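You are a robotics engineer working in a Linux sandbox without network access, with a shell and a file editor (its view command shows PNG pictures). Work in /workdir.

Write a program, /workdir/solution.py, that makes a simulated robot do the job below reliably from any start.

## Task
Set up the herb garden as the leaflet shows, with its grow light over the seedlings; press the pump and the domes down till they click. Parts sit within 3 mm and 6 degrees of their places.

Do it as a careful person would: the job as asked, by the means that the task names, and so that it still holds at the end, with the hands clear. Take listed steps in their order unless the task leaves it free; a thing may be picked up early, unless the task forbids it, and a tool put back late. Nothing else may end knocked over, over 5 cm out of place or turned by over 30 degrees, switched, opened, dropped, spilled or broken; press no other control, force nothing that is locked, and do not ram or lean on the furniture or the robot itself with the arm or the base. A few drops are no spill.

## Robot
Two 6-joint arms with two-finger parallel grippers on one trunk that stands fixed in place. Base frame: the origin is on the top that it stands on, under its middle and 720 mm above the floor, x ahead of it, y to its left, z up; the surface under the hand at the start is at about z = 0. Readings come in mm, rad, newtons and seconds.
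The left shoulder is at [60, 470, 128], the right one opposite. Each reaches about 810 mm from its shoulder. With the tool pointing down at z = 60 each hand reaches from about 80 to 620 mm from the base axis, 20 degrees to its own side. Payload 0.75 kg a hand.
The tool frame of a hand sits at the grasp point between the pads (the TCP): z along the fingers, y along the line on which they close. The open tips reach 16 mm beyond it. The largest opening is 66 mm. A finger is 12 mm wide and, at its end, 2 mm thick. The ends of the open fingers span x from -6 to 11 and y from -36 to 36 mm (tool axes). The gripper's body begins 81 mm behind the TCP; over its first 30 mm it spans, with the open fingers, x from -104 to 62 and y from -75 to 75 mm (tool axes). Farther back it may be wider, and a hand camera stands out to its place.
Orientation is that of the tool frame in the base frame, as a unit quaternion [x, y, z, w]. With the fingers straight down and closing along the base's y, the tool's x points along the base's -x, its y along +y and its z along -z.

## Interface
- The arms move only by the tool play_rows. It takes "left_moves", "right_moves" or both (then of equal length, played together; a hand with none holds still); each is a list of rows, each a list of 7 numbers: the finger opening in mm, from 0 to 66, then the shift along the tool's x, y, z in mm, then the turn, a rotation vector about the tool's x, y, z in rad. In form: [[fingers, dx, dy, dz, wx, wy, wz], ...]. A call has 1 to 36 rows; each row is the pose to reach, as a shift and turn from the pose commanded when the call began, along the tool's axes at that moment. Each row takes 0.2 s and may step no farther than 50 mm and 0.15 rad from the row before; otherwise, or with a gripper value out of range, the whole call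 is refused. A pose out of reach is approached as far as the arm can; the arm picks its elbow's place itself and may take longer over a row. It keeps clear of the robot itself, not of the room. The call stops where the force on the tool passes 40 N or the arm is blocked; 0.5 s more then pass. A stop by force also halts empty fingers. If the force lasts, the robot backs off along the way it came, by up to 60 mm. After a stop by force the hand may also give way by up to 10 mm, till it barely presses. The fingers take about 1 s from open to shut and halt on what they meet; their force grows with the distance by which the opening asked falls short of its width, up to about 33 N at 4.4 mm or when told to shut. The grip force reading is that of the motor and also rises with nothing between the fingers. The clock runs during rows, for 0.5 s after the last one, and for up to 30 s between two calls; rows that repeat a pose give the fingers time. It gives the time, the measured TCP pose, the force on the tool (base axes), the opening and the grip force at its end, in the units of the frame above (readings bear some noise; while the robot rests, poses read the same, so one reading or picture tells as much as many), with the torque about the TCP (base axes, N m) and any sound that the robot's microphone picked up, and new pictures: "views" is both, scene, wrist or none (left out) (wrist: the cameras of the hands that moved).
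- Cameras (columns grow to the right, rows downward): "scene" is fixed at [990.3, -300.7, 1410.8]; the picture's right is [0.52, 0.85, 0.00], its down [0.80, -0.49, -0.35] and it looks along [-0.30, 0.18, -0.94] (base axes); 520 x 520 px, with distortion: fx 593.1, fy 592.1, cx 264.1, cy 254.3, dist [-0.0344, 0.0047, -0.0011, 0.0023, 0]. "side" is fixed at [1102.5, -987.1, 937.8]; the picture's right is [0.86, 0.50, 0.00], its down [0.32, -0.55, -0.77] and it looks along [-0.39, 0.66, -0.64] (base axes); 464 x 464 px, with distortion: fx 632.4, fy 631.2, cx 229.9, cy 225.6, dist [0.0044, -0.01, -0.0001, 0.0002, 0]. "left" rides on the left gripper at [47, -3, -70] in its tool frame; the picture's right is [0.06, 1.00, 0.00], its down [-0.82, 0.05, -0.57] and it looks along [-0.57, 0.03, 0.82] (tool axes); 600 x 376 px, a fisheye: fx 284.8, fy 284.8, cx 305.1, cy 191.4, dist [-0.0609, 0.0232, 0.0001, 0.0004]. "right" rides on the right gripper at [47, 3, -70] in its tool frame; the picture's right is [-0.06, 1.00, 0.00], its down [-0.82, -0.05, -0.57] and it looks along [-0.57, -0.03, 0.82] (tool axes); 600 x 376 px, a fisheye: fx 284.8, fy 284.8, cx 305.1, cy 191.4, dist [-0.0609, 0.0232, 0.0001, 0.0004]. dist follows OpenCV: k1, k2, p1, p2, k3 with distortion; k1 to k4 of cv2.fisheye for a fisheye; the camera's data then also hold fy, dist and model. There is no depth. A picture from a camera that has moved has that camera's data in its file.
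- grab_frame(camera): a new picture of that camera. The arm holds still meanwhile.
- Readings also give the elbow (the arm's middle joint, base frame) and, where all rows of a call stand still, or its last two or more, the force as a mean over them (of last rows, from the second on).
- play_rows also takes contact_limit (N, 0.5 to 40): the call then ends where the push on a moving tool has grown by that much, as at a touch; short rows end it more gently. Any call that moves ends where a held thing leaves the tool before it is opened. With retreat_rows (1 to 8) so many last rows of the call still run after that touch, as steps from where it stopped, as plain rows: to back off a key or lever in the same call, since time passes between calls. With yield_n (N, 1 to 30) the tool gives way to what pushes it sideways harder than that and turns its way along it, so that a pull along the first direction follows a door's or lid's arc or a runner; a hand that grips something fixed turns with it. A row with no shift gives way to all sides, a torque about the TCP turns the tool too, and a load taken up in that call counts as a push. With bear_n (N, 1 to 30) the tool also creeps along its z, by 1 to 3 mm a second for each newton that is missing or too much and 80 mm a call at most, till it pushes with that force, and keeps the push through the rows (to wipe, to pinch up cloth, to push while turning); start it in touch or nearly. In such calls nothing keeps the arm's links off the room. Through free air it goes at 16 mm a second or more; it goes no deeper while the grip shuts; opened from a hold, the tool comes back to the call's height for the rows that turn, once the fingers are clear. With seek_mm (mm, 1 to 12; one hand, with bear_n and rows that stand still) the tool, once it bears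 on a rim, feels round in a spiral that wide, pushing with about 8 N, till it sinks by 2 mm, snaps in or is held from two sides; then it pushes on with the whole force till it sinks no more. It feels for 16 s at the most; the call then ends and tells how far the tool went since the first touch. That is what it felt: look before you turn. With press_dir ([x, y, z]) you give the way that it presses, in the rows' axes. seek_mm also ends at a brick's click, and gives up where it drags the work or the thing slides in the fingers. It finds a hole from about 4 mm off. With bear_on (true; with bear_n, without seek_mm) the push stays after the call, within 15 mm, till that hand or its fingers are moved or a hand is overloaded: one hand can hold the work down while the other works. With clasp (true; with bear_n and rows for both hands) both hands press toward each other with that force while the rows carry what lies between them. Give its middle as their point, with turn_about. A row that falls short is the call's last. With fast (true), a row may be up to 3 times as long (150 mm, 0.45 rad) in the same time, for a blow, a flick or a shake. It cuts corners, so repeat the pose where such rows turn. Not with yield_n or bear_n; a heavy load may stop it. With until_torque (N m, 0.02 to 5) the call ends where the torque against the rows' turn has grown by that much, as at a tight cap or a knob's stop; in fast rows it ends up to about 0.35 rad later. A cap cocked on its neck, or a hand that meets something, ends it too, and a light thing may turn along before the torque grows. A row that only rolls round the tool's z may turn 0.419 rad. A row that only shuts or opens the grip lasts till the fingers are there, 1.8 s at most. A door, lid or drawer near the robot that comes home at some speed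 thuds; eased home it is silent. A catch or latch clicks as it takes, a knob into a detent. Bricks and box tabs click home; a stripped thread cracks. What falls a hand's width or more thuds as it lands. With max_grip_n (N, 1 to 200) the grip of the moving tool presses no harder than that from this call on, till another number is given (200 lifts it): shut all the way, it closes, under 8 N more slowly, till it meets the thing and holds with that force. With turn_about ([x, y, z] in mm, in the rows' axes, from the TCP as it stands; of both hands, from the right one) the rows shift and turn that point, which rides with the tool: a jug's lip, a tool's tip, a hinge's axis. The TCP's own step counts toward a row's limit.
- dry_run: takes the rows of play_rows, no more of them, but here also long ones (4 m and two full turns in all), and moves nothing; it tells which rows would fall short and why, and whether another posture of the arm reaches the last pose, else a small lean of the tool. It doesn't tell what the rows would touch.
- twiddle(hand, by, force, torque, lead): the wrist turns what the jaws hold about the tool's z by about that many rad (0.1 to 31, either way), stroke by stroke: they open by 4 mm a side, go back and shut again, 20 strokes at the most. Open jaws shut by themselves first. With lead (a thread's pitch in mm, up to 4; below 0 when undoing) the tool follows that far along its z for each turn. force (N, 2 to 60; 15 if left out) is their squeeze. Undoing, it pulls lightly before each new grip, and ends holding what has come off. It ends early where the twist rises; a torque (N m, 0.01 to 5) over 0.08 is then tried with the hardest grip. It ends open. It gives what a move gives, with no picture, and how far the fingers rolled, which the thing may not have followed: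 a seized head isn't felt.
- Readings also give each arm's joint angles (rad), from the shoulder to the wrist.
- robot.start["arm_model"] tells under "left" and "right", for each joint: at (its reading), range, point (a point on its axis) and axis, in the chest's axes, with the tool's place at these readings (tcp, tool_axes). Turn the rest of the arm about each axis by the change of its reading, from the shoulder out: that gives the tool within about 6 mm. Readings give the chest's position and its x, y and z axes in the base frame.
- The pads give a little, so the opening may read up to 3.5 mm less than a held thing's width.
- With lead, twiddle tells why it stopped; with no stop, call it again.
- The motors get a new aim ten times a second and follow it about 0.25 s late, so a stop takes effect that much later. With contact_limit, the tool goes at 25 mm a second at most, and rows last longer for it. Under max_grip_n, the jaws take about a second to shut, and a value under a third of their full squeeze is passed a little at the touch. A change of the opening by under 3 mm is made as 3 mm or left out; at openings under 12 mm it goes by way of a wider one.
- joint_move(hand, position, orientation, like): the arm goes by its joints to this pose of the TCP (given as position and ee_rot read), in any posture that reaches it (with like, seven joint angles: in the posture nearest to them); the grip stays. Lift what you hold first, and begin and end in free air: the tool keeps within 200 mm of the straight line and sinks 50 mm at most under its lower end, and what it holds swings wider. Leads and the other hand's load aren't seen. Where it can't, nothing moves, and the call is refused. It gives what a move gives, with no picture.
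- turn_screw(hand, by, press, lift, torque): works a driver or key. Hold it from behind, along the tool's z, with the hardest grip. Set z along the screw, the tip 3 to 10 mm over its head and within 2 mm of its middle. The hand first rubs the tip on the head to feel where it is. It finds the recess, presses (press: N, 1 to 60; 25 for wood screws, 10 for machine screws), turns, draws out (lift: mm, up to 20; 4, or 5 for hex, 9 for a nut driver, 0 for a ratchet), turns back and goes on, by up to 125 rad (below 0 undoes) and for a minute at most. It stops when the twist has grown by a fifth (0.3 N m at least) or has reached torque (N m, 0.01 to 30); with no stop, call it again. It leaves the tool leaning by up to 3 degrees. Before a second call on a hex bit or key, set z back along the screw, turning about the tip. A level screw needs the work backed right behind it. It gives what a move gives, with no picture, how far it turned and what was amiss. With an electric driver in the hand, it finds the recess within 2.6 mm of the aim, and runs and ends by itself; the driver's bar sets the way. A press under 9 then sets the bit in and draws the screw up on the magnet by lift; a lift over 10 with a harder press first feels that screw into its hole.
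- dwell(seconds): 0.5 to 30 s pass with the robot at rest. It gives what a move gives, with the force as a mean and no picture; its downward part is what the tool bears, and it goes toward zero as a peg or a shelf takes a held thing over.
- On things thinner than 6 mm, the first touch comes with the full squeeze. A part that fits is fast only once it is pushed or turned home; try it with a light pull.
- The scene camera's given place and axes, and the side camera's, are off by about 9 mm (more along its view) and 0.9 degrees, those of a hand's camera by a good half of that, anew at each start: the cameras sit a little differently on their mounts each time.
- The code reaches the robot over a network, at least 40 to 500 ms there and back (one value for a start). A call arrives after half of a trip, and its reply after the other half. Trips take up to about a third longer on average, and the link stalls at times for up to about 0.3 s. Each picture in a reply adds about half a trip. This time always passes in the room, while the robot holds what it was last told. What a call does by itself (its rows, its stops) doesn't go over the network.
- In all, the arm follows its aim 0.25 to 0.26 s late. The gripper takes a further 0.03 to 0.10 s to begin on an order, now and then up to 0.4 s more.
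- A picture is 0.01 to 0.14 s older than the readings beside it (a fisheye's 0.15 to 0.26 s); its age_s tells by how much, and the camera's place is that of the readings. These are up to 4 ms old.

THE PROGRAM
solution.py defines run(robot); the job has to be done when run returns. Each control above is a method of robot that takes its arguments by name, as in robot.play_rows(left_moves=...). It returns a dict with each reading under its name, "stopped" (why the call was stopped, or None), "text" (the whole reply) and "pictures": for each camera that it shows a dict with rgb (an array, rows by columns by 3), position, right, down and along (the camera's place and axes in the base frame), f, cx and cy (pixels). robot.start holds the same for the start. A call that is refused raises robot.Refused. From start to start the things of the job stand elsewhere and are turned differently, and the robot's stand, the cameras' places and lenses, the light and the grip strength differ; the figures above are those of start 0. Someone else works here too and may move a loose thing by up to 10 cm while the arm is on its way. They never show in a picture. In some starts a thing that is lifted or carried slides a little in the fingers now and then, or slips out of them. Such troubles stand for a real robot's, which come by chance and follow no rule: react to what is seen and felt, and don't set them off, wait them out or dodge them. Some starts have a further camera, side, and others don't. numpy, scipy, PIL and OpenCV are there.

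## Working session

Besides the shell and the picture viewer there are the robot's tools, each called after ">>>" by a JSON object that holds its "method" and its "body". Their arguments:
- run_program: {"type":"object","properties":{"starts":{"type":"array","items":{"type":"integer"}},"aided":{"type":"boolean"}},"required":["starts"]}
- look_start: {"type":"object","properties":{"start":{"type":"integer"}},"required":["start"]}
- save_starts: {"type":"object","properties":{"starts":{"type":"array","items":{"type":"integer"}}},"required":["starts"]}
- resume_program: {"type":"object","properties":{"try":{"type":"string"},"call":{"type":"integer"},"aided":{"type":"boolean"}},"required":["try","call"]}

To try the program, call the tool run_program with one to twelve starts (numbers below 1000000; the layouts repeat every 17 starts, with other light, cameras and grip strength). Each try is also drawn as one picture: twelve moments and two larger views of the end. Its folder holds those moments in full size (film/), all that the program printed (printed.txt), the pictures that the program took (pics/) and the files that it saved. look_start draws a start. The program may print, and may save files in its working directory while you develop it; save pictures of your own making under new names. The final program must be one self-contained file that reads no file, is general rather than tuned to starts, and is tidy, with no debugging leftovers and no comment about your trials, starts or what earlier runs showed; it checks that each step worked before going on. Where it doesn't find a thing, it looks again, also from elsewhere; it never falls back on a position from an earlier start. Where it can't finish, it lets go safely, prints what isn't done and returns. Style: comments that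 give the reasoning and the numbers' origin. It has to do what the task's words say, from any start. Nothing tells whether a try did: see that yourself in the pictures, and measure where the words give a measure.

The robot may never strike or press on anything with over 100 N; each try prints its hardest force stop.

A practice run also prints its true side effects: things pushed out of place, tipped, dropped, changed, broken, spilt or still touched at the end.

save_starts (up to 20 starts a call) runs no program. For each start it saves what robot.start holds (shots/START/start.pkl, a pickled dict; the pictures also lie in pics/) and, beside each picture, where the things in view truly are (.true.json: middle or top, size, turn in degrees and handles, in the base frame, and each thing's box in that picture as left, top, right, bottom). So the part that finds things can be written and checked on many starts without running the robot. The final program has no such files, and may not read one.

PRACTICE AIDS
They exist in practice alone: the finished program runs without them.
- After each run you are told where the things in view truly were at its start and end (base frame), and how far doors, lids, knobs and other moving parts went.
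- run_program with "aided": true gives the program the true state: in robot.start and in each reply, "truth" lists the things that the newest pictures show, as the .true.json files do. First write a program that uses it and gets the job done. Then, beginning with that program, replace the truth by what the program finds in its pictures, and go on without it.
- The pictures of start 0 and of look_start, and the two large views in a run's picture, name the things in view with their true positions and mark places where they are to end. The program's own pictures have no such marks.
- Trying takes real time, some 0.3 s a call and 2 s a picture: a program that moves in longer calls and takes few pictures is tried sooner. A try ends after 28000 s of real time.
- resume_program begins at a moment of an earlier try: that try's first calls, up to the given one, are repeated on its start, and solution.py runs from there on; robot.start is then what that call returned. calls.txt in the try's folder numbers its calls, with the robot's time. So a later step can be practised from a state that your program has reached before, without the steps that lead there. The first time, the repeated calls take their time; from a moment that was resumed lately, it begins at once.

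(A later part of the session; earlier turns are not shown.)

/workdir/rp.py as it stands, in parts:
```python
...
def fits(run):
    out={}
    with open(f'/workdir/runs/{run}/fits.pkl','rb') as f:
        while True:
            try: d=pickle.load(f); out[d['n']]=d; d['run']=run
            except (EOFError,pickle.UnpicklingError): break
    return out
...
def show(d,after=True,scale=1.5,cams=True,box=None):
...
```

```bash
cd /workdir && cat src/90_*
```

```text
# --------------------------------------------------------------------- the job

CLICKS = ("pump", "dome")
DROPPED_IN = ("pot", "seedling")        # they taper, and so find their own middle
HOVER = 6.0                             # a part is lined up this far over a mouth; closer, shadows blur its outline
# Where a part that sticks at a mouth is tried next (mm): the fits have about a millimetre of play all round.
TAPS = [np.zeros(3)] * 3 + [radius * rot_z(angle * DEG) @ X for radius, angles in ((1.2, (0, 180, 90, 270)), (2.4, (45, 225, 135, 315)))
                            for angle in angles]
TRIES = 14                              # steps and retries for one part


def only(grasp, width):
    return grasp[None], np.array([width]), np.zeros(1)


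class Gardener(Watcher):
    """Takes the parts one by one and puts them into the tank."""

    def __init__(self, robot):
        super().__init__(robot)
        self.seats = {}                 # where each part in the garden belongs, in the tank's frame
        self.origins = {}               # where each part last lay on the table
        self.stop = None                # the held part's next stop, if that isn't the garden
        self.measured_by = None         # the arm that last measured the tank
        self.measured = None            # and the pose that it found

    # ------------------------------------------------------------ taking

    def plan(self, part, seat):
        """The arm and grasp with which to take a part, and the part's next stop; None if there is no way.
        The stop is None for the garden, else a pose with the grasp, if any, that takes the part over there."""
        grasps = grasps_of(part.kind)
        start, end = Station(self, part, part.pose, grasps), Station(self, part, self.tank.pose @ seat, grasps, final=True)
        legs, cost = plan_for(self, part, self.tank, start, end)
        passing = part.kind in BALANCE and cost > 2 * LEG + 1 and hand_over_for(self, part, start, end)
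        if passing and passing[-1] < cost + 2:
            (side, grasp, twin), taker, frame, cost = passing
            stop = frame, (start.grasps[taker[1]], start.widths[taker[1]])
        elif legs:
            _, (side, grasp, twin), station, _ = legs[0]
            stop = None if station is end else (station.pose, None)
        else:
            return None
        return self.arms[SIDES[side]], (twins_of(part.kind)[twin] @ start.grasps[grasp], start.widths[grasp]), stop

    def grip(self, arm, part, grasp, width):
        """Measure a part, come at it, look once more and close the fingers on it."""
        planned = part.pose
        arm.fingers(opening_for(width))
        views = self.inspect(arm, part)
        if turn_between(part.kind, planned, part.pose) > 12 * DEG:
            raise Trouble(f"the {part.kind} lies otherwise than it seemed")
        self.go(arm, joints_for(arm.side, part.pose @ grasp @ BACKED))
        if not self.refit(part, views + [self.look(arm)], FINE):
            raise Trouble(f"the {part.kind} has moved")
        arm.settle(part.pose @ grasp @ BACKED, 2)
        arm.straight(part.pose @ grasp @ pose(-3 * Z), step=8)
        arm.settle(part.pose @ grasp, 1)
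        arm.width = width
        arm.fingers(0, max_grip_n=SQUEEZE[part.kind])
        if not arm.holds():
            arm.fingers(opening_for(width))
            arm.straight(arm.tool @ BACKED)
            raise Trouble(f"the fingers missed the {part.kind}")
        # The closing fingers have drawn the part to their middle.
        in_hand = inverse(arm.tool) @ part.pose
        arm.held = part
        arm.in_hand = arm.gripped = shifted(in_hand, -(in_hand @ grasp)[1, 3] * Y)

    def let_go(self, arm, opening):
        arm.held = None
        arm.fingers(opening)

    def in_hand_freedom(self, arm):
        """Between the pads a part slides, mostly downward, and turns round the line on which they close;
        a long one also droops."""
        if not arm.holds():
            raise Trouble(f"the {arm.held.kind} has slipped out")
        tool, droop = arm.tool, 3 if arm.held.kind in BALANCE else 1
        pads = tool @ pose(CONTACT, rot_y(np.arctan2(tool[2, 0], tool[2, 2])))
        return Freedom([arm.held], pads, [droop, 2 + droop, droop, 1, 0.5, 3], tool @ arm.gripped)

    def check_hold(self, arm):
        """See how the part sits in the hand."""
        fit([self.in_hand_freedom(arm)], [self.look(arm)], self.scenery, COARSE[1:], 0.01)
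        arm.in_hand = inverse(arm.tool) @ arm.held.pose

    def twin_for(self, arm, frame, final=False):
        """The twin in which the held part, as it really sits in the hand, can be brought to a pose; or None."""
        entry = Station(self, arm.held, frame, only(inverse(arm.in_hand), arm.width), final).choose(arm.side)
        return entry and twins_of(arm.held.kind)[entry[2]]

    def hand_over(self, giver, frame, grasp, width):
        part, taker = giver.held, self.other(giver)
        self.go(giver, joints_for(giver.side, frame @ inverse(giver.in_hand)))
        self.check_hold(giver)
        self.grip(taker, part, grasp, width)
        self.stop = None
        self.let_go(giver, opening_for(giver.width))
        giver.straight(giver.tool @ BACKED)
        self.park(giver)
        self.check_hold(taker)

    def set_down(self, arm, *wished):
        """Put the held part on the table: at a wished pose, else where it lay, else anywhere that the hand can manage."""
        part = arm.held
        spare = (spot.pose for anywhere in (False, True)
                 for spot in spots_for(self, part, self.tank, only(inverse(arm.in_hand), arm.width), anywhere))
        for frame in itertools.chain(wished, self.origins.get(part, ()), spare):
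            twin = self.twin_for(arm, frame)
            if twin is not None:
                break
        else:
            raise Trouble(f"no place to set the {part.kind} down")
        frame = frame @ twin
        self.go(arm, joints_for(arm.side, shifted(frame, LIFT * Z) @ inverse(arm.in_hand)))
        self.check_hold(arm)
        goal = frame @ inverse(arm.in_hand)
        arm.settle(shifted(goal, (BOARD + 4) * Z), 2)
        arm.lower(shifted(goal, -14 * Z), 4)
        arm.relax()
        self.let_go(arm, opening_for(arm.width))
        arm.straight(arm.tool @ BACKED)

    # --------------------------------------------------------- putting in

    def measure_garden(self, arm):
        if self.measured_by is not arm:
            self.measured_by = None
            self.inspect(arm, self.tank)
            self.measured_by, self.measured = arm, self.tank.pose

    def host(self, kind, seat):
        """The pot onto which a dome goes."""
        pots = [thing for thing in self.garden if thing.kind == "pot" and kind == "dome"]
        return min(pots, key=lambda pot: norm(self.seats[pot][:3, 3] - seat[:3, 3]), default=None)

    def target(self, kind, seat):
        """The pose for a part in the base frame. A dome's follows its pot, which has some play in the deck."""
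        frame, host = self.tank.pose @ seat, self.host(kind, seat)
        if host:
            frame[:2, 3] = apply(host.pose, 50 * Z)[:2]
        return frame

    def tool_at(self, arm, seat, height, offset=0):
        """The tool's pose that has the held part so high over its seat."""
        return shifted(self.target(arm.held.kind, seat), height * Z + offset) @ inverse(arm.in_hand)

    def height(self, arm, seat):
        """How high the held part's foot is over its seat, at its highest corner."""
        return local(self.target(arm.held.kind, seat), apply(arm.held.pose, arm.held.foot))[:, 2].max()

    def reached(self, arm, seat, watching):
        """The height after a touch. A long part turns in the fingers rather than hold the hand up, so it is looked at."""
        if arm.held.kind in BALANCE:
            self.sight(arm, seat, watching, COARSE[1:])
        return self.height(arm, seat)

    def sight(self, arm, seat, watching, reaches=FINE, least=0.2):
        """Measure the held part and the garden in the same pictures. The hand's own camera can't tell
        distances along its view, so the other hand's camera, if it is watching, looks from the side."""
        part, host = arm.held, self.host(arm.held.kind, seat)

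        def adjust_to(views):
            freedoms = [Freedom(self.garden, pose(apply(self.tank.pose, RIM * Z)), [0.2, 0.2, 0.5, 1.5, 1.5, 0.8], self.measured),
                        self.in_hand_freedom(arm)]
            if host:
                freedoms.append(Freedom([host], host.pose @ pose(45 * Z), [0.5, 0.5, 0.01, 0.7, 0.7, 0.5], self.tank.pose @ self.seats[host]))
            fit(freedoms, views, self.scenery, reaches, [0.01, 1.5][:len(views)])
            arm.in_hand = inverse(arm.tool) @ part.pose

        own = self.look(arm)
        adjust_to([own])
        verdicts = [verdict(self.tank, least)]
        if watching:
            # The two arms disagree by some millimetres, so first the other camera is put where its picture says.
            side = self.look(self.other(arm))
            side.pose, = fit([Freedom(self.garden + [part], part.pose, [0.01] * 6)], [side], self.scenery, COARSE[:5], 4)
            verdicts.append(verdict(self.tank, least))
            if verdicts[-1]:
                adjust_to([own, side])
        if False in verdicts and True not in verdicts:
            self.measured_by = None
            raise Trouble("the tank has moved")

    def watch(self, arm, seat):
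        """Bring the other hand's camera to where it sees the held part meet its place; tells whether that worked."""
        part, mouth = arm.held, MOUTHS[arm.held.kind][-1]
        tool = self.tool_at(arm, seat, 0)
        ghosts = [Thing("unknown", piece.pose, piece.shape) for frame in (tool, tool @ BACKED, self.tool_at(arm, seat, CLEAR[part.kind]))
                  for piece in arm_pieces(arm.side, joints_for(arm.side, frame), arm.width + PLAY) if not np.isnan(piece.pose).any()]
        points = apply(shifted(self.target(part.kind, seat), (mouth + 3) * Z), part.foot)
        own = types.SimpleNamespace(place=(tool @ arm.camera)[:3, 3])
        deep = points[:, 2].max() < self.table + RIM
        with self.keeping_off(ghosts):
            return self.take_stand(self.other(arm), part, points, 150 + 60 * (part.kind == "deck"), [own], 0.5 if deep else 1.0)

    def line_up(self, arm, seat, watching, height, offset=0):
        """Hold the part so high over its seat; look again after any large correction."""
        for _ in range(3):
            self.sight(arm, seat, watching)
            miss = norm((arm.held.pose[:3, 3] - self.target(arm.held.kind, seat)[:3, 3] - offset)[:2])
            arm.settle(self.tool_at(arm, seat, height, offset), 0.9)
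            if miss < 3:
                return

    def insert(self, arm, seat):
        """Put the held part into its place and let it go."""
        part, kind = arm.held, arm.held.kind
        self.measure_garden(arm)
        twin = self.twin_for(arm, self.target(kind, seat), final=True)
        if twin is None:
            raise Misfit(f"the {kind} can't go in as it is held")
        seat = seat @ twin
        # A first look is taken from over the whole garden, in case that has been moved.
        top = max(thing.corners[:, 2].max() for thing in self.garden) - self.target(kind, seat)[2, 3]
        self.go(arm, raised(arm.side, joints_for(arm.side, self.tool_at(arm, seat, CLEAR[kind])), max(0, top + 15 - CLEAR[kind])))
        watching = self.watch(arm, seat)
        self.sight(arm, seat, watching, COARSE[1:], 0.35)
        self.go(arm, joints_for(arm.side, self.tool_at(arm, seat, CLEAR[kind])))
        clear = self.tool_at(arm, seat, CLEAR[kind])[2, 3]
        try:
            self.line_up(arm, seat, watching, CLEAR[kind] if kind == "dome" else MOUTHS[kind][0] + HOVER)
            if kind in DROPPED_IN:
                arm.lower(self.tool_at(arm, seat, lift_for(kind, inverse(arm.in_hand), arm.width) or -3), 12)
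            else:
                for mouth in MOUTHS[kind]:
                    self.enter(arm, seat, watching, mouth)
            arm.relax()
            self.let_go(arm, arm.width + PLAY)
            self.garden.append(part)
            self.seats[part] = seat
            part.pose = self.target(kind, seat)
        finally:
            if kind == "light" and not arm.held:        # its bar is over the fingers
                arm.straight(arm.tool @ BACKED, step=9)
            else:
                arm.rise(clear - arm.tool[2, 3])
        self.park(self.other(arm))

    def enter(self, arm, seat, watching, mouth):
        """Feel for a mouth with the held part, and after the last one take it all the way home."""
        kind, clicks = arm.held.kind, arm.clicks
        # Aimed so much too deep, a part that misses the mouth bears on the rim with about 3 N.
        depth = 5 if kind == "deck" else 7
        for offset in TAPS:
            arm.straight(self.tool_at(arm, seat, mouth + HOVER, offset), step=6, free=False)
            self.line_up(arm, seat, watching, mouth + HOVER, offset)
            arm.straight(self.tool_at(arm, seat, mouth - depth, offset), step=4, free=False)
            if self.reached(arm, seat, watching) < mouth - 2 and (mouth != MOUTHS[kind][-1] or self.press_home(arm, seat, watching, offset, clicks)):
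                return
        raise Misfit(f"the {kind} won't go in")

    def press_home(self, arm, seat, watching, offset, clicks):
        """Lower the held part till it bears, and push it straight down, harder and harder, till it clicks or,
        if it has no catch, is at the bottom. Tells whether it is."""
        kind = arm.held.kind

        def home():
            return arm.clicks > clicks if kind in CLICKS else self.reached(arm, seat, watching) < 3

        # The catches take up to 25 N, and the joints' friction up to 8 N more.
        for force in (7, 12, 16, 20, 24, 27, 30, 33, 33) if kind in CLICKS else (5, 8, 8):
            if force < 11 and self.height(arm, seat) > 0:
                arm.lower(self.tool_at(arm, seat, -4, offset), 10)
            done = home()
            if done or kind == "deck" or (kind in CLICKS and self.height(arm, seat) > 6):
                break
            # The robot's own limit of 40 N, friction included, may end a push.
            with contextlib.suppress(Stopped):
                arm.push(joints_for(arm.side, self.tool_at(arm, seat, self.height(arm, seat), offset)), arm.held.pose[:3, 3], -force * Z)
        else:
            done = home()
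        arm.relax()
        return done

    def sits(self, part):
        """Whether a part, as last measured, is within the task's 3 mm and 6 degrees of its place."""
        seat = self.tank.pose @ self.seats[part]
        return norm(part.centre - apply(seat, part.middle)) < 3 and turn_between(part.kind, part.pose, seat) < 6 * DEG

    def confirm(self, arm, part):
        """Measure a part that was let go; if it doesn't sit in its place, it counts as loose again."""
        views, points = [], some_points(part)
        points = points[points[:, 2] > self.table + (DECK_TOP if len(self.garden) > 4 else 0)]
        for _ in range(2):
            views = self.study(arm, part, points, 140 + 0.5 * part.radius, 2, views)
            fit([Freedom(self.garden, pose(apply(self.tank.pose, RIM * Z)), [0.3, 0.3, 2, 3, 3, 2]),
                 Freedom([part], pose(part.centre), [3, 3, 3, 2, 2, 3])], views, self.scenery, COARSE[1:])
            self.measured_by, self.measured = arm, self.tank.pose
            if verdict(part) is not False and self.sits(part):
                # It rests level on its seat, so only where it lies within its play is worth keeping.
                seat = self.tank.pose @ self.seats[part]
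                part.pose = shifted(seat, np.clip(part.centre - apply(seat, part.middle), -1.2, 1.2) * [1, 1, 0])
                return
        self.garden.remove(part)
        raise Trouble(f"the {part.kind} doesn't sit in its place")

    # ------------------------------------------------------------ the whole

    def take(self, kind, seat, begun):
        """Pick up a loose part of a kind; one that was begun with comes first."""
        loose = [thing for thing in self.things if thing.kind == kind and thing not in self.garden]
        # A part that lies needs a slanting hand at the tank, for which there is more room early on.
        for part in sorted(loose, key=lambda thing: (thing is not begun, thing.pose[2, 2] > 0.9, norm(thing.centre - self.tank.centre))):
            plan = self.plan(part, seat)
            if plan:
                return part, *plan
        raise Trouble(f"no way to take a {kind}")

    def lift(self, arm, part, grasp):
        self.park(self.other(arm))
        if not self.stop:
            self.measure_garden(arm)
        self.grip(arm, part, *grasp)
        if (np.abs(local(self.tank.pose, part.centre)[:2]) > [150, 70]).any():
            self.origins[part] = [part.pose]
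        arm.rise(LIFT)
        self.check_hold(arm)

    def recover(self, part, afresh):
        """After a step has failed: find a part that has slipped out; to begin afresh, set down one that hasn't."""
        arm = self.holder(part)
        if arm and not arm.holds():
            self.let_go(arm, arm.width)
            self.find_again(part)
        elif arm and afresh:
            self.park(self.other(arm))
            self.set_down(arm)

    def install(self, kind, seat):
        """Bring a part to a seat, by way of the table or the other hand if need be."""
        part, troubles = None, []
        for _ in range(TRIES):
            try:
                if troubles and part:
                    self.recover(part, len(troubles) > 1 or isinstance(troubles[-1], Misfit))
                if not (part and self.holder(part)):
                    troubles = []
                    part, arm, grasp, self.stop = self.take(kind, seat, part)
                    self.lift(arm, part, grasp)
                if self.stop and not self.stop[1]:
                    self.set_down(self.holder(part), self.stop[0])
                    continue
                if self.stop:
                    self.hand_over(self.holder(part), self.stop[0], *self.stop[1])
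                arm = self.holder(part)
                self.insert(arm, seat)
                return self.confirm(arm, part)
            except Lost:
                raise
            except Trouble as trouble:
                print(f"{trouble}; trying again")
                troubles.append(trouble)
        raise Trouble(f"the {kind} could not be put in")

    def work(self):
        """The leaflet's steps, in their order."""
        self.survey()
        for kind, place in (("float", TUBE), ("pump", 0 * X), ("deck", 0 * X)):
            self.install(kind, pose(place + LEVEL[kind] * Z))
        for kind in ("pot", "seedling", "dome"):
            # The hole furthest from the parts comes first, so that no part is carried over another.
            supply = np.mean([thing.centre for thing in self.things if thing.kind == kind], 0)
            for x in sorted(HOLES, key=lambda x: -norm(apply(self.tank.pose, x * X) - supply)):
                self.install(kind, pose(x * X + LEVEL[kind] * Z))
        self.install("light", pose(SOCKET + LEVEL["light"] * Z))
        for arm in self.arms.values():
            self.park(arm)


def run(robot):
    gardener = Gardener(robot)
    try:
        gardener.work()
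    except Trouble as trouble:
        print("Not finished:", trouble)
```

```bash
cd /workdir && cat dev.py e5.py ed.py build.py; cat mock.py
```

```text
# ---- development harness
import os, pickle, sys, threading, time, traceback
np.set_printoptions(linewidth=200, suppress=True, precision=2)
cv2.setNumThreads(1)
LOG = None
def log(*a):
    print(*a, file=LOG, flush=True)
def watchdog(sec):
    global LOG
    LOG = open('log.txt', 'w')
    tm = threading.Timer(sec, lambda: (log('WATCHDOG'), os._exit(3))); tm.daemon = True; tm.start()
    return tm
def pack(view):
    d = {k: v for k, v in view.__dict__.items() if k not in ('cache', 'rgb')}
    d['png'] = cv2.imencode('.png', view.rgb)[1]
    return d
def unpack(d):
    v = View.__new__(View); v.__dict__.update({k: x for k, x in d.items() if k != 'png'}); v.rgb = cv2.imdecode(d['png'], 1); v.cache = {}
    return v
import copy, json, re
STATE=dict(calls=0,n=0,depth=0,t=0.0)
RESUME=None   # path of a checkpoint
STOP_AFTER=99
TRIES=6
LENIENT=('pot','seedling','dome','light')
class Spy:
    def __init__(s,robot): s.r=robot; s.start=robot.start; s.Refused=robot.Refused; s.truth={}
    def _done(s,rep):
        STATE['calls']+=1; STATE['t']=rep.get('time_s',STATE['t'])
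        if rep.get('truth'): s.truth=rep['truth']
        return rep
    def grab_frame(s,**k): return s._done(s.r.grab_frame(**k))
    def play_rows(s,**k):
        rep=s._done(s.r.play_rows(**k))
        extra=[l for l in rep['text'].split('\n') if not re.match(r'(time_s|left_|right_|chest|(left|right) joints allow)',l) and l.strip()]
        if extra or rep['stopped']: L('  REPLY',rep['stopped'],extra)
        return rep
def L(*a): log('%4d %4.0f'%(STATE['calls'],STATE['t']),' '*STATE['depth']+' '.join(map(str,a)))
def brief(a):
    if isinstance(a,Arm): return a.side[0].upper()
    if isinstance(a,Thing): return '%s%s'%(a.kind,a.centre.round(1))
    if isinstance(a,np.ndarray): return str(a[:3,3].round(1)) if a.shape==(4,4) else str(a.round(1)) if a.size<7 else '..'
    if isinstance(a,View): return 'v%d'%a.n
    if isinstance(a,(list,tuple)): return '['+' '.join(map(brief,a))+']'
    if isinstance(a,(float,np.floating)): return '%.2f'%a
    return str(a) if isinstance(a,(int,str,bool,np.bool_,Exception,type(None))) else '?'
def traced(cls,name,after=None,enter=True):
    f=getattr(cls,name)
    def g(self,*a,**k):
        if enter: L(name,*map(brief,a))
        STATE['depth']+=1
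        try: r=f(self,*a,**k)
        except Exception as e: L('!!',name,repr(e)); raise
        finally: STATE['depth']-=1
        if after: L('='+name,after(self,r,*a))
        return r
    setattr(cls,name,g)
def light_view(v):
    d={k:x for k,x in v.__dict__.items() if k not in('cache','rgb','cover')}
    d['cover']=[(c.kind,c.pose,getattr(c.shape,'key',None),id(c.original)) for c in v.cover]
    return d
_hs=hand_shape
def hand_shape(o,whole=True):
    s=_hs(o,whole); s.key=(o,whole); return s
_fit=fit
def fit(freedoms,views,scenery,reaches,slack=0.7):
    things=list({t:0 for f in freedoms for t in f.things}); before={t:t.pose for t in things+scenery}
    r=_fit(freedoms,views,scenery,reaches,slack)
    if STATE.get('quiet'): return r
    STATE['n']+=1
    with open('fits.pkl','ab') as f:
        pickle.dump(dict(n=STATE['n'],calls=STATE['calls'],views=[light_view(v) for v in views],things={id(t):(t.kind,p,t.pose) for t,p in before.items()},scenery=[id(t) for t in scenery],
            freedoms=[([id(t) for t in fr.things],fr.pivot,fr.spread) for fr in freedoms],reaches=reaches,slack=slack,cams=r,truth=STATE['spy'].truth),f)
    heads=list({fr.things[0]:0 for fr in freedoms})
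    L('fit#%d'%STATE['n'],[v.n for v in views],' | '.join('%s %.2f%s d%s r%s'%(t.kind,t.support,np.round(t.supports,1),(t.centre-apply(before[t],t.middle)).round(1),(twist_to(before[t],t.pose)[:3]/DEG).round(1)) for t in heads))
    return r
_search=search
def search(kind,volume,scenery):
    STATE['quiet']=True
    try: t=_search(kind,volume,scenery)
    finally: STATE['quiet']=False
    L('search',kind,t and '%s %.2f up %.2f'%(t.centre.round(),t.support,t.pose[2,2])); return t
_look=Watcher.look
def look(self,arm):
    v=_look(self,arm); v.n=STATE['calls']; os.makedirs('v',exist_ok=True); cv2.imwrite('v/%d.png'%v.n,v.rgb[...,::-1]); return v
Watcher.look=look
def off(G,part,seat):
    F=inverse(G.tank.pose@seat)@part.pose
    return 'off %s tilt %s'%(F[:3,3].round(1),(turn_of(F[:3,:3])/DEG).round(1))
def tru(G,kind):
    T=[t for t in (STATE['spy'].truth if STATE.get('spy') else []) if isinstance(t,dict)]
    tank=[t for t in T if 'tank' in t['name']]
    if not tank: return ''
    F=pose(np.r_[tank[0]['centre'][:2],0],rot_z(np.arctan2(G.tank.pose[1,0],G.tank.pose[0,0])))@pose(13.8*X)
    key={'seedling':'basil','light':'grow light'}.get(kind,kind)
    return 'TRUE '+' '.join('%s z%s t%s'%(local(F,t['centre'])[:2].round(),t['foot_top_z'],t['tilt']) for t in T if key in t['name'] and (np.abs(local(F,t['centre'])[:2])<[150,60]).all())
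for n in 'survey find_again lift set_down hand_over insert recover'.split(): traced(Gardener,n)
traced(Gardener,'grip',lambda G,r,arm,part,g,w:'opening %.1f lean %.0f camup %.1f at %s'%(arm.opening,angle_between(arm.tool[:3,2],-Z)/DEG,arm.tool[2,0],apply(g,CONTACT).round()),False)
traced(Gardener,'plan',lambda G,r,*a:brief(r),False)
traced(Gardener,'watch',lambda G,r,*a:r,False)
traced(Gardener,'sight',lambda G,r,arm,seat,*w:off(G,arm.held,seat)+' w %.1f slip %s'%(arm.opening,(arm.tool[:3,:3]@(arm.in_hand-arm.gripped)[:3,3]).round(1)),False)
traced(Gardener,'enter',None)
traced(Gardener,'press_home',lambda G,r,arm,seat,*a:'%s h %.1f'%(r,G.height(arm,seat)),False)
traced(Gardener,'reached',lambda G,r,*a:'%.1f'%r,False)
traced(Gardener,'sits',lambda G,r,part:'%s %s %s'%(r,off(G,part,G.seats[part]),tru(G,part.kind)),False)
_straight=Arm.straight
def straight(A,goal,step=12,free=True):
    _straight(A,goal,step,free)
    if step==4: L('tap',(A.tool[:3,3]-goal[:3,3]).round(1))
Arm.straight=straight
traced(Arm,'lower',lambda A,r,goal,st:'%s %s'%(r,(A.tool[:3,3]-goal[:3,3]).round(1)),False)
traced(Arm,'push',lambda A,r,q,p,f:'%s %s F%s'%(f[2],(A.tool[:3,3]).round(1),A.reply[A.side+'_ft_force']),False)
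_install=Gardener.install
def install(self,kind,seat):
    k=STATE['step']=STATE.get('step',0)+1
    if k<STATE.get('skip',0): return
    if k>STOP_AFTER: raise Trouble('dev stop')
    r=self.robot; self.robot=None; keep=[(a,a.reply) for a in self.arms.values()]
    for a in self.arms.values(): a.robot=None; a.reply={}
    with open('cp%d.pkl'%k,'wb') as f: Pk(f).dump(dict(G={n:x for n,x in self.__dict__.items() if n!='survey'},calls=STATE['calls'],step=k))
    self.robot=r
    for a,rep in keep: a.robot=r; a.reply=rep
    L('######## step',k,kind,'cpu %.0f'%time.process_time()); t0=STATE['t']
    try: _install(self,kind,seat); STATE.setdefault('res',[]).append('%s %.0f'%(kind[:4],STATE['t']-t0))
    except Trouble as e:
        STATE.setdefault('res',[]).append('%s FAIL'%kind[:4])
        if k<4 or isinstance(e,Lost): raise
        for a in self.arms.values():
            if a.held: self.set_down(a)
Gardener.install=install
_sits=Gardener.sits
Gardener.sits=lambda G,part:_sits(G,part) or (part.kind in LENIENT and norm(part.centre-apply(G.tank.pose@G.seats[part],part.middle))<9)
_print=print
def print(*a,**k):
    if 'trying again' in str(a[0]): L('TROUBLE',*a)
    else: _print(*a,**k)
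class Pk(pickle.Pickler):
    def reducer_override(s,o): return (eval,(o.__name__,)) if isinstance(o,type) and o.__name__ in('Thing','Shape','Arm','View') else NotImplemented
def run(robot):
    tm=watchdog(4500); spy=STATE['spy']=Spy(robot)
    try:
        if RESUME:
            C=pickle.load(open(RESUME,'rb')); G=Gardener.__new__(Gardener); G.__dict__.update(C['G']); G.robot=spy
            for t in G.things:
                if t.kind in SHAPES: t.shape=SHAPES[t.kind]
            for a in G.arms.values(): a.robot=spy
            STATE.update(calls=C['calls'],skip=C['step']); G.survey=lambda:None
        else: G=Gardener(spy)
        G.work(); print('DONE')
    except Exception as e:
        log(traceback.format_exc()); print('END',repr(e)[:100])
    L('cpu',time.process_time()); print(STATE.get('res'))
    tm.cancel()
def sub(f,a,b,n=1):
    import glob
    f=glob.glob('/workdir/src/%s*'%f)[0] if not f.startswith('/') else f
    s=open(f).read(); assert s.count(a)>=1,(f,a); open(f,'w').write(s.replace(a,b) if n==0 else s.replace(a,b,n))
def between(f,a,b,new):
    import glob
    f=glob.glob('/workdir/src/%s*'%f)[0] if not f.startswith('/') else f
    s=open(f).read(); i=s.index(a); j=s.index(b,i) if b else len(s); open(f,'w').write(s[:i]+new+s[j:])
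import glob,sys
src=''.join(open(f).read() for f in sorted(glob.glob('/workdir/src/*.py')))
open('/workdir/core.py','w').write(src)
if len(sys.argv)>1:
    dev='' if sys.argv[1]=='final' else '\n\n'+open('/workdir/dev.py').read()+('' if sys.argv[1]=='dev' else '\n\n'+open(sys.argv[1]).read())
    open('/workdir/solution.py','w').write(src+dev)
# logic test: kinematic arms, perfect vision
import sys,io
from truth import layout,KIND
src=open('core.py').read(); exec(src); exec(open('dev.py').read())
import inspect as _i, truth as _t
exec(_i.getsource(_t.things_of))
rng=np.random.default_rng(1)
def fit(freedoms,views,scenery,reaches,slack=0.7):
    for f in freedoms:
        for t in f.things: t.support=1; t.shown=99; t.supports=[1]*len(views)
    g=freedoms[-1]
    if len(g.things)==1 and g.things[0].kind in LEVEL and not hasattr(g.things[0],'noised'+str(g.spread[4])):
        t=g.things[0]; setattr(t,'noised'+str(g.spread[4]),1); t.pose=g.pivot@twisted(np.eye(4),rng.normal(size=6)*np.minimum(g.spread,[.02]*3+[1]*3)*.7)@inverse(g.pivot)@t.pose
    return [v.pose for v in views]
presence=lambda *a:1
_lookv=View
exec(open('e5.py').read().split('_fit=fit')[0])
exec('def off'+open('e5.py').read().split('def off')[1].split('_install=')[0])
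class R0:
    class Refused(Exception): pass
    def grab_frame(s,camera): STATE['calls']+=1; s.pics+=1; return s.start
def send(self,commands,**o):
    STATE['calls']+=1; assert np.isfinite(commands).all()
    last=forward(self.side,self.command); n=0
    for c in commands: g=forward(self.side,c); n+=len(line(last,g,48,.144)); last=g
    STATE['t']+=n*.2+.5
    self.command=commands[-1]; q=self.command+sag(self.command+sag(self.command))
    if self.held:
        F=forward(self.side,q)@self.in_hand; loc=local(G.tank.pose,F[:3,3]); ins=abs(loc[0])<150 and abs(loc[1])<50
        d=LEVEL[self.held.kind]-F[2,3] if ins else -apply(F,self.held.shape.corners)[:,2].min()
        if d>0 and STATE.get('low'): q=joints_for(self.side,shifted(forward(self.side,q),d*Z))
    self.reading=q; self.opening=self.asked if self.asked>0 else self.width-1
    if self.held: self.held.pose=self.tool@self.in_hand
Arm.send=send
_lower=Arm.lower
def lower(s,*a):
    STATE['low']=1; r=_lower(s,*a); STATE['low']=0; return r
Arm.lower=lower
_st=Arm.straight
def st(s,g,step=12,free=True):
    STATE['low']=not free; _st(s,g,step,free); STATE['low']=0
Arm.straight=st
def push(s,q,p,f): s.clicks+=f[2]<-12
Arm.push=push
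_inst=Gardener.install
def install(s,k,seat): L('########',k); _inst(s,k,seat)
Gardener.install=install
View.n=0
for s in map(int,sys.argv[1:]):
    LOG=open(f'/tmp/mock{s}.txt','w'); STATE.update(calls=0,t=0,depth=0)
    rob=R0(); rob.pics=0; rob.start=pickle.load(open(f'shots/{s}/start.pkl','rb')); G=Gardener(rob); t0=time.process_time()
    def survey():
        G.things=things_of(layout(s),np.random.default_rng(s)); G.garden=[t for t in G.things if t.kind=='tank']
        G.things.append(block('chair',(275,-1100,-50),(362,min(-520,min(t.corners[:,1].min() for t in G.things))+8,165)))
        for a in G.arms.values(): a.reading=round_trip_posture(a.side,5,330,270,0,10,0); a.command=a.reading-sag(a.reading)
    G.survey=survey
    try: G.work(); r='done'
    except Exception as e: r=repr(e); log(traceback.format_exc())
    print(s,r,'in',len(G.garden),'calls',STATE['calls'],'pics',rob.pics,'t %.0f cpu %.0f'%(STATE['t'],time.process_time()-t0),flush=True)
```

```bash
cd /workdir && for s in 2 6; do echo "=== $s"; awk '/step 13/{f=1} f' runs/012_start$s/log.txt | cut -c1-230 | head -48; done
```

```text
=== 2
 697 1486 ######## step 13 light cpu 77
 697 1486 =plan [L [[ 57.5 -11.5 205. ] ?] [[483.5 -72.4 429.4] [[  0.    3.9 150.2] ?]]]
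 697 1486 lift L light[450.3 280.5  15.6] [[ 57.5 -11.5 205. ] ?]
 702 1500   fit#170 [700, 702] light 0.74[0.7 0.8] d[-0.5 -0.1 -0.3] r[-0.3 -0.7 -0. ]
 704 1506   fit#171 [700, 702, 704] light 0.74[0.7 0.8 0.8] d[ 0.6 -0.2  0.8] r[ 0.3  0.3 -0.1]
 709 1516  =grip opening 15.2 lean 0 camup -0.0 at [ 60.  -2. 205.]
 711 1517  fit#172 [711] light 0.82[0.9] d[ 0.5 -0.3  0.2] r[-0.1  0.  -0.1]
 711 1517 hand_over L [483.5 -72.4 429.4] [  0.    3.9 150.2] ?
 713 1524  fit#173 [713] light 0.75[0.8] d[0.6 0.4 0.7] r[ 0.3 -0.4  0.1]
 718 1536   fit#174 [716, 718] light 0.89[1.  0.9] d[-1.1 -2.3 -0.1] r[0.  0.7 0.6]
 721 1546   fit#175 [716, 718, 721] light 0.89[1.  0.9 0.9] d[-0.4 -0.1  0. ] r[-0.1  0.  -0. ]
 728 1557  =grip opening 17.3 lean 82 camup -0.3 at [  0.  -3. 143.]
 732 1565  fit#176 [732] light 0.74[0.9] d[1.5 2.9 0.5] r[ 1.2 -1.  -0.1]
 732 1565 insert R [-138.5    0.     6. ]
 737 1582  fit#177 [734, 737] tank 0.79[0.9 0.8] d[ 0.5 -2.3  1.6] r[ 0.  -0.   0.3]
 740 1597  =watch True
 741 1597   fit#178 [741] tank 0.00[1.] d[-0.  0.  0.] r[-0. -0. -0.] | light 0.77[0.9] d[0.5 0.3 0.6] r[ 0.5 -0.5 -0.1]
 742 1597   fit#179 [742] tank 0.86[0.9] d[ 0. -0. -0.] r[-0. -0. -0.]
 742 1597   fit#180 [741, 742] tank 0.87[1.  0.9] d[ 0.1  0.1 -0. ] r[-0.  0.  0.] | light 0.67[0.9 0.6] d[-1.5  0.   0.4] r[0.  1.1 0.4]
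 742 1597  =sight off [  1.6   1.9 151.7] tilt [ 1.  -0.7  0.1] w 17.3 slip [-0.3  0.7  0.9]
 744 1601   fit#181 [744] tank 0.00[1.] d[-0.1 -0.1  0. ] r[ 0. -0. -0.] | light 0.76[0.9] d[ 1.4 -0.1 -0.4] r[-0.  -1.1 -0.4]
 745 1601   fit#182 [745] tank 0.87[0.9] d[ 0. -0. -0.] r[-0.  0. -0.]
 745 1601   fit#183 [744, 745] tank 0.88[1. 1.] d[ 0.   0.1 -0. ] r[-0.  0.  0.] | light 0.68[0.9 0.7] d[-1.5  0.   0.3] r[-0.   0.9  0.5]
 745 1601  =sight off [-1.4 -1.1 97.4] tilt [-0.2 -0.5 -0.1] w 17.2 slip [0.1 0.6 0.9]
 747 1606  enter R [-138.5    0.     6. ] True 79
 749 1608    fit#184 [749] tank 0.00[1.] d[-0.  -0.1  0. ] r[ 0. -0. -0.] | light 0.76[0.9] d[ 1.8 -0.  -0.4] r[ 0.  -1.1 -0.5]
 750 1608    fit#185 [750] tank 0.88[1.] d[ 0. -0. -0.] r[-0.  0. -0.]
 750 1608    fit#186 [749, 750] tank 0.89[1. 1.] d[ 0.   0.2 -0.1] r[-0.  0.  0.] | light 0.68[0.9 0.7] d[-1.4  0.1  0.9] r[0.1 1.3 0.3]
 750 1608   =sight off [-2.4  1.  84.1] tilt [ 0.4  0.4 -0.2] w 17.2 slip [-0.3  0.9  1.2]
 752 1613   tap [-0.4  1.1  0.3]
 753 1613     fit#187 [753] tank 0.00[1.] d[-0.  -0.2  0.1] r[ 0. -0. -0.] | light 0.75[0.9] d[ 1.3 -0.  -0.7] r[-0.  -1.2 -0.3]
 754 1613     fit#188 [754] tank 0.89[1.] d[ 0. -0. -0.] r[-0.  0. -0.]
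 754 1613     fit#189 [753, 754] tank 0.89[1. 1.] d[ 0.1  0.1 -0.1] r[-0. -0.  0.] | light 0.71[0.9 0.7] d[-1.8  0.1  0.2] r[-0.   0.8  0.6]
 754 1613    =sight off [ 0.  -0.2 71.8] tilt [-0.3  0.4  0.3] w 17.2 slip [0.4 0.8 0.7]
 754 1613   =reached 71.9
 760 1626    =lower False [ 0.8  0.6 25.5]
 761 1626      fit#190 [761] tank 0.58[1.] d[-0.8  0.1 -0.6] r[ 0.1 -0.  -0.1] | light 0.75[0.9] d[ 1.6 -0.2 -0.8] r[-0.2  0.2 -0.8]
 762 1626      fit#191 [762] tank 0.87[1.] d[-0.  0. -0.] r[-0. -0.  0.]
 762 1626      fit#192 [761, 762] tank 0.87[1.  0.9] d[ 0.3  0.2 -0.1] r[ 0.   0.  -0.1] | light 0.79[0.9 0.8] d[-2.1  0.2  0.9] r[0.2 1.  0.7]
 762 1626     =sight off [-0.4 -0.8 22.6] tilt [0.4 0.4 0.4] w 17.3 slip [-2.7  0.9  0.9]
 762 1626    =reached 22.7
 763 1630    =push -5.0 [ 492.6 -159.1  178.1] F[3.8, 4.0, 4.0]
 764 1631    =lower False [ 1.2 -0.1 26.3]
 765 1631      fit#193 [765] tank 0.58[1.] d[-0.3 -0.1  0.1] r[-0.  -0.   0.1] | light 0.75[0.9] d[ 2.1 -0.3 -1.2] r[-0.3 -0.9 -0.7]
 766 1631      fit#194 [766] tank 0.89[1.] d[ 0.  0. -0.] r[-0.  0. -0.]
 766 1631      fit#195 [765, 766] tank 0.90[1. 1.] d[ 0.3  0.1 -0.1] r[ 0.   0.  -0.1] | light 0.78[0.8 0.8] d[-2.7  0.4  1. ] r[0.3 1.4 0.8]
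 766 1631     =sight off [ 0.5 -1.7 22. ] tilt [-0.1 -0.2  0.2] w 17.3 slip [-4.2  1.2  0.5]
 766 1631    =reached 22.1
=== 6
 736 1362 ######## step 13 light cpu 82
 736 1362 =plan [L [[ 57.5 -11.5 205. ] ?] [[457.2 -69.9 453.1] [[  0.    3.9 150.2] ?]]]
 736 1362 lift L light[469.7 295.5  15.6] [[ 57.5 -11.5 205. ] ?]
 741 1374   fit#195 [739, 741] light 0.67[0.7 0.7] d[-1.2  0.1 -0.6] r[ 0.3 -0.5 -0.1]
 744 1383   fit#196 [739, 741, 744] light 0.70[0.7 0.7 0.9] d[ 1.3 -0.2  0.2] r[-0.1  0.7  0. ]
 748 1389  =grip opening 15.3 lean 1 camup -0.0 at [ 60.  -2. 205.]
 750 1391  fit#197 [750] light 0.83[1.] d[ 0.3 -0.2 -0.6] r[ 0.4  1.3 -0.1]
 750 1391 hand_over L [457.2 -69.9 453.1] [  0.    3.9 150.2] ?
 752 1396  fit#198 [752] light 0.64[0.8] d[-0.1 -0.7  0.4] r[-0.5  0.1  0.8]
 757 1408   fit#199 [755, 757] light 0.85[0.9 0.8] d[-1.4  0.3  2.6] r[-0.1 -0.4  1. ]
 759 1414   fit#200 [755, 757, 759] light 0.86[0.9 0.9 0.9] d[-0.6 -0.1  0.6] r[0.  0.1 0.1]
 763 1420  =grip opening 17.2 lean 86 camup -0.2 at [  0.  -3. 143.]
 767 1428  fit#201 [767] light 0.78[0.9] d[0.1 1.5 0.5] r[ 0.3 -0.4  0.9]
 767 1428 insert R [-138.5    0.     6. ]
 771 1437  fit#202 [769, 771] tank 0.91[1.  0.9] d[ 0.4 -0.9  1.9] r[0.1 0.1 0. ]
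 773 1449  =watch True
 774 1449   fit#203 [774] tank 0.00[1.] d[-0.  0. -0.] r[-0. -0. -0.] | light 0.77[0.9] d[-0.3  0.1 -0.1] r[ 0.1 -0.1  0.1]
 775 1449   fit#204 [775] tank 0.42[0.8] d[-0. -0. -0.] r[-0.  0. -0.]
 775 1449  =sight off [ -1.   -0.4 151.6] tilt [ 0.7 -0.5 -0.2] w 17.2 slip [ 2.7 -0.7  0.5]
 777 1452   fit#205 [777] tank 0.00[1.] d[0. 0. 0.] r[ 0. -0.  0.] | light 0.78[0.9] d[ 0.1 -0.  -0.1] r[-0. -0. -0.]
 778 1452   fit#206 [778] tank 0.40[0.8] d[ 0. -0. -0.] r[-0.  0. -0.]
 778 1452  =sight off [ 1.4  0.  88.7] tilt [ 0.5 -0.1 -0. ] w 17.2 slip [ 2.8 -0.7  0.5]
 782 1458  enter R [-138.5    0.     6. ] True 79
 784 1459    fit#207 [784] tank 0.00[1.] d[-0.  0.  0.] r[ 0. -0.  0.] | light 0.75[0.9] d[-0.1 -0.1 -0.2] r[-0.1 -0.1  0.1]
 785 1459    fit#208 [785] tank 0.33[0.8] d[ 0. -0. -0.] r[-0.  0. -0.]
 785 1459   =sight off [-0.2 -1.1 85.1] tilt [-0.2  0.   0.1] w 17.2 slip [ 3.1 -1.   0.5]
 786 1462   tap [1.3 1.  4.2]
 787 1462     fit#209 [787] tank 0.00[1.] d[-0.  0.  0.] r[ 0. -0.  0.] | light 0.76[0.9] d[-0.1 -0.1 -0.6] r[-0.2  0.4 -0.1]
 788 1462     fit#210 [788] tank 0.31[0.8] d[ 0. -0. -0.] r[-0.  0. -0.]
 788 1462    =sight off [ 0.9 -2.3 76.1] tilt [-0.3  0.1  0.1] w 17.2 slip [ 2.2 -1.5  0.4]
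 788 1462   =reached 76.2
 795 1473    =lower False [ 2.2  0.2 25.5]
 796 1473      fit#211 [796] tank 0.36[1.] d[-0.8  0.3 -1. ] r[ 0.1 -0.  -0.1] | light 0.75[0.9] d[-0.6 -0.1 -0.6] r[-0.2  0.7  0.1]
 797 1473      fit#212 [797] tank 0.32[0.8] d[ 0. -0. -0.] r[-0.  0. -0.]
 797 1473     =sight off [-1.  -4.4 22.9] tilt [-0.4  0.7  0.5] w 17.2 slip [ 0.4 -2.   0.5]
 797 1473    =reached 23.0
 798 1476    =push -5.0 [ 474.5 -131.7  177.8] F[3.3, 1.8, 1.1]
 799 1477    =lower False [ 2.5 -0.3 26.7]
 800 1477      fit#213 [800] tank 0.00[1.] d[-0.3 -0.   0. ] r[ 0.  0. -0.] | light 0.74[0.9] d[-0.4 -0.1 -0.5] r[-0.1  0.4  0.1]
 801 1477      fit#214 [801] tank 0.35[0.8] d[ 0. -0. -0.] r[-0.  0. -0.]
 801 1477     =sight off [-0.7 -5.3 22.7] tilt [-0.9  0.4  0.3] w 17.2 slip [-0.7 -2.4  0.4]
 801 1477    =reached 22.9
 802 1479    =push -8.0 [ 474.1 -131.3  177.1] F[0.5, -2.1, 4.4]
 803 1481    =lower False [ 3.  -0.4 26.8]
 804 1481      fit#215 [804] tank 0.00[1.] d[0.4 0.  0.3] r[-0.  0.  0.] | light 0.74[0.9] d[-0.   0.   0.1] r[ 0.1  0.3 -0.1]
 805 1481      fit#216 [805] tank 0.37[0.8] d[ 0. -0. -0.] r[-0.  0. -0.]
 805 1481     =sight off [-0.3 -5.1 22.6] tilt [-1.   0.2  0.1] w 17.2 slip [-1.4 -2.2  0.5]
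 805 1481    =reached 22.7
```

```bash
cd /workdir && cat rp.py; ls runs/012_start2 | head -30; cat truth.py | head -60
```

```text
"""replay helpers for fits.pkl"""
from dv import *
def fits(run):
    out={}
    with open(f'/workdir/runs/{run}/fits.pkl','rb') as f:
        while True:
            try: d=pickle.load(f); out[d['n']]=d; d['run']=run
            except (EOFError,pickle.UnpicklingError): break
    return out
def scene(d,after=True):
    TH={i:Thing(k,b if after else a) for i,(k,a,b) in d['things'].items()}
    V=[]
    for vd in d['views']:
        v=View.__new__(View); v.__dict__.update({k:x for k,x in vd.items() if k!='cover'}); v.cache={}
        v.rgb=cv2.imread(f"/workdir/runs/{d['run']}/v/{v.n}.png")[...,::-1].copy()
        v.cover=[Thing(k,p,hand_shape(*key) if key else LINK if k=='link' else None,TH.get(i)) for k,p,key,i in vd['cover']]
        V.append(v)
    S=[TH[i] for i in d['scenery']]
    FR=[]
    for ids,piv,sp in d['freedoms']:
        f=Freedom([TH[i] for i in ids],piv,[1]*6); f.spread=sp; FR.append(f)
    return V,S,FR
def show(d,after=True,scale=1.5,cams=True,box=None):
    V,S,FR=scene(d,after); ims=[]
    for v,c in zip(V,d['cams']):
        if after and cams: v.pose=c
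        im=cv2.resize(bgr(v),None,fx=scale,fy=scale,interpolation=cv2.INTER_CUBIC)
        for t in {t for f in FR for t in f.things}:
            p,_,_,al=contour(t.shape,t.pose,v,screens(t,v,S))
            for u,a in zip((v.project(p)+.5)*scale-.5,al): cv2.circle(im,tuple(np.round(u*16).astype(int)),14,(255,0,255) if a else (0,0,255),-1,cv2.LINE_AA,4)
        if box: im=im[int(box[1]*scale):int(box[3]*scale),int(box[0]*scale):int(box[2]*scale)].copy()
        cv2.putText(im,'#%d v%d'%(d['n'],v.n),(4,16),0,.5,(0,255,255)); ims.append(im)
    return ims
calls.txt
cp1.pkl
cp10.pkl
cp11.pkl
cp12.pkl
cp13.pkl
cp2.pkl
cp3.pkl
cp4.pkl
cp5.pkl
cp6.pkl
cp7.pkl
cp8.pkl
cp9.pkl
film
film.png
fits.pkl
log.txt
pics
printed.txt
solution.py
v
import json
from dv import *
def layout(s):
    T={}
    for cam in ('scene','side','left','right'):
        try: J=json.load(open(f'/workdir/shots/{s}/pics/000_{cam}.true.json'))
        except: continue
        for t in J['things']: T[(t['name'],tuple(t['centre']))]=t
    return list(T.values())
KIND={'herb garden tank':'tank','garden deck':'deck','water pump':'pump','level float':'float','net pot':'pot','basil seedling':'seedling','seedling dome':'dome','grow light':'light','herb garden leaflet':'leaflet'}
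def things_of(truth,rng):
    out=[]
    for t in truth:
        k=KIND.get(t['name'])
        if not k: continue
        c=np.array(t['centre']); R=rot_z(t['yaw']*DEG); th=Thing(k,np.eye(4))
        if k=='leaflet':
            R=rot_z(((t['yaw']%180)-90)*DEG); th.pose=pose(c*[1,1,0]+R@[97,0,0],R); out.append(th); continue
        if k=='light': R=R@ON_SIDE
        elif t['tilt']>45: R=rot_z(rng.uniform(-3,3) if k=='pot' or c[0]<600 else rng.uniform(-.3,.3))@RESTS[k][1]
        elif t['tilt']>0 and k!='deck':
            a=rng.uniform(-3,3); R=turn(np.array([np.cos(a),np.sin(a),0])*t['tilt']*DEG)@R
        th.pose=pose(c-R@th.middle,R); out.append(th)
    return out
```

```bash
cd /workdir && cat > /tmp/a.py <<'E'
from rp import *
F=fits('012_start2'); a=show(F[186],scale=1.2)
F=fits('012_start6'); b=show(F[207],scale=1.2)+show(F[208],scale=1.2)
cv2.imwrite('/tmp/a.png',np.vstack([np.hstack(a),np.hstack(b)]))
E
./py /tmp/a.py
```

```text
(no output)
```

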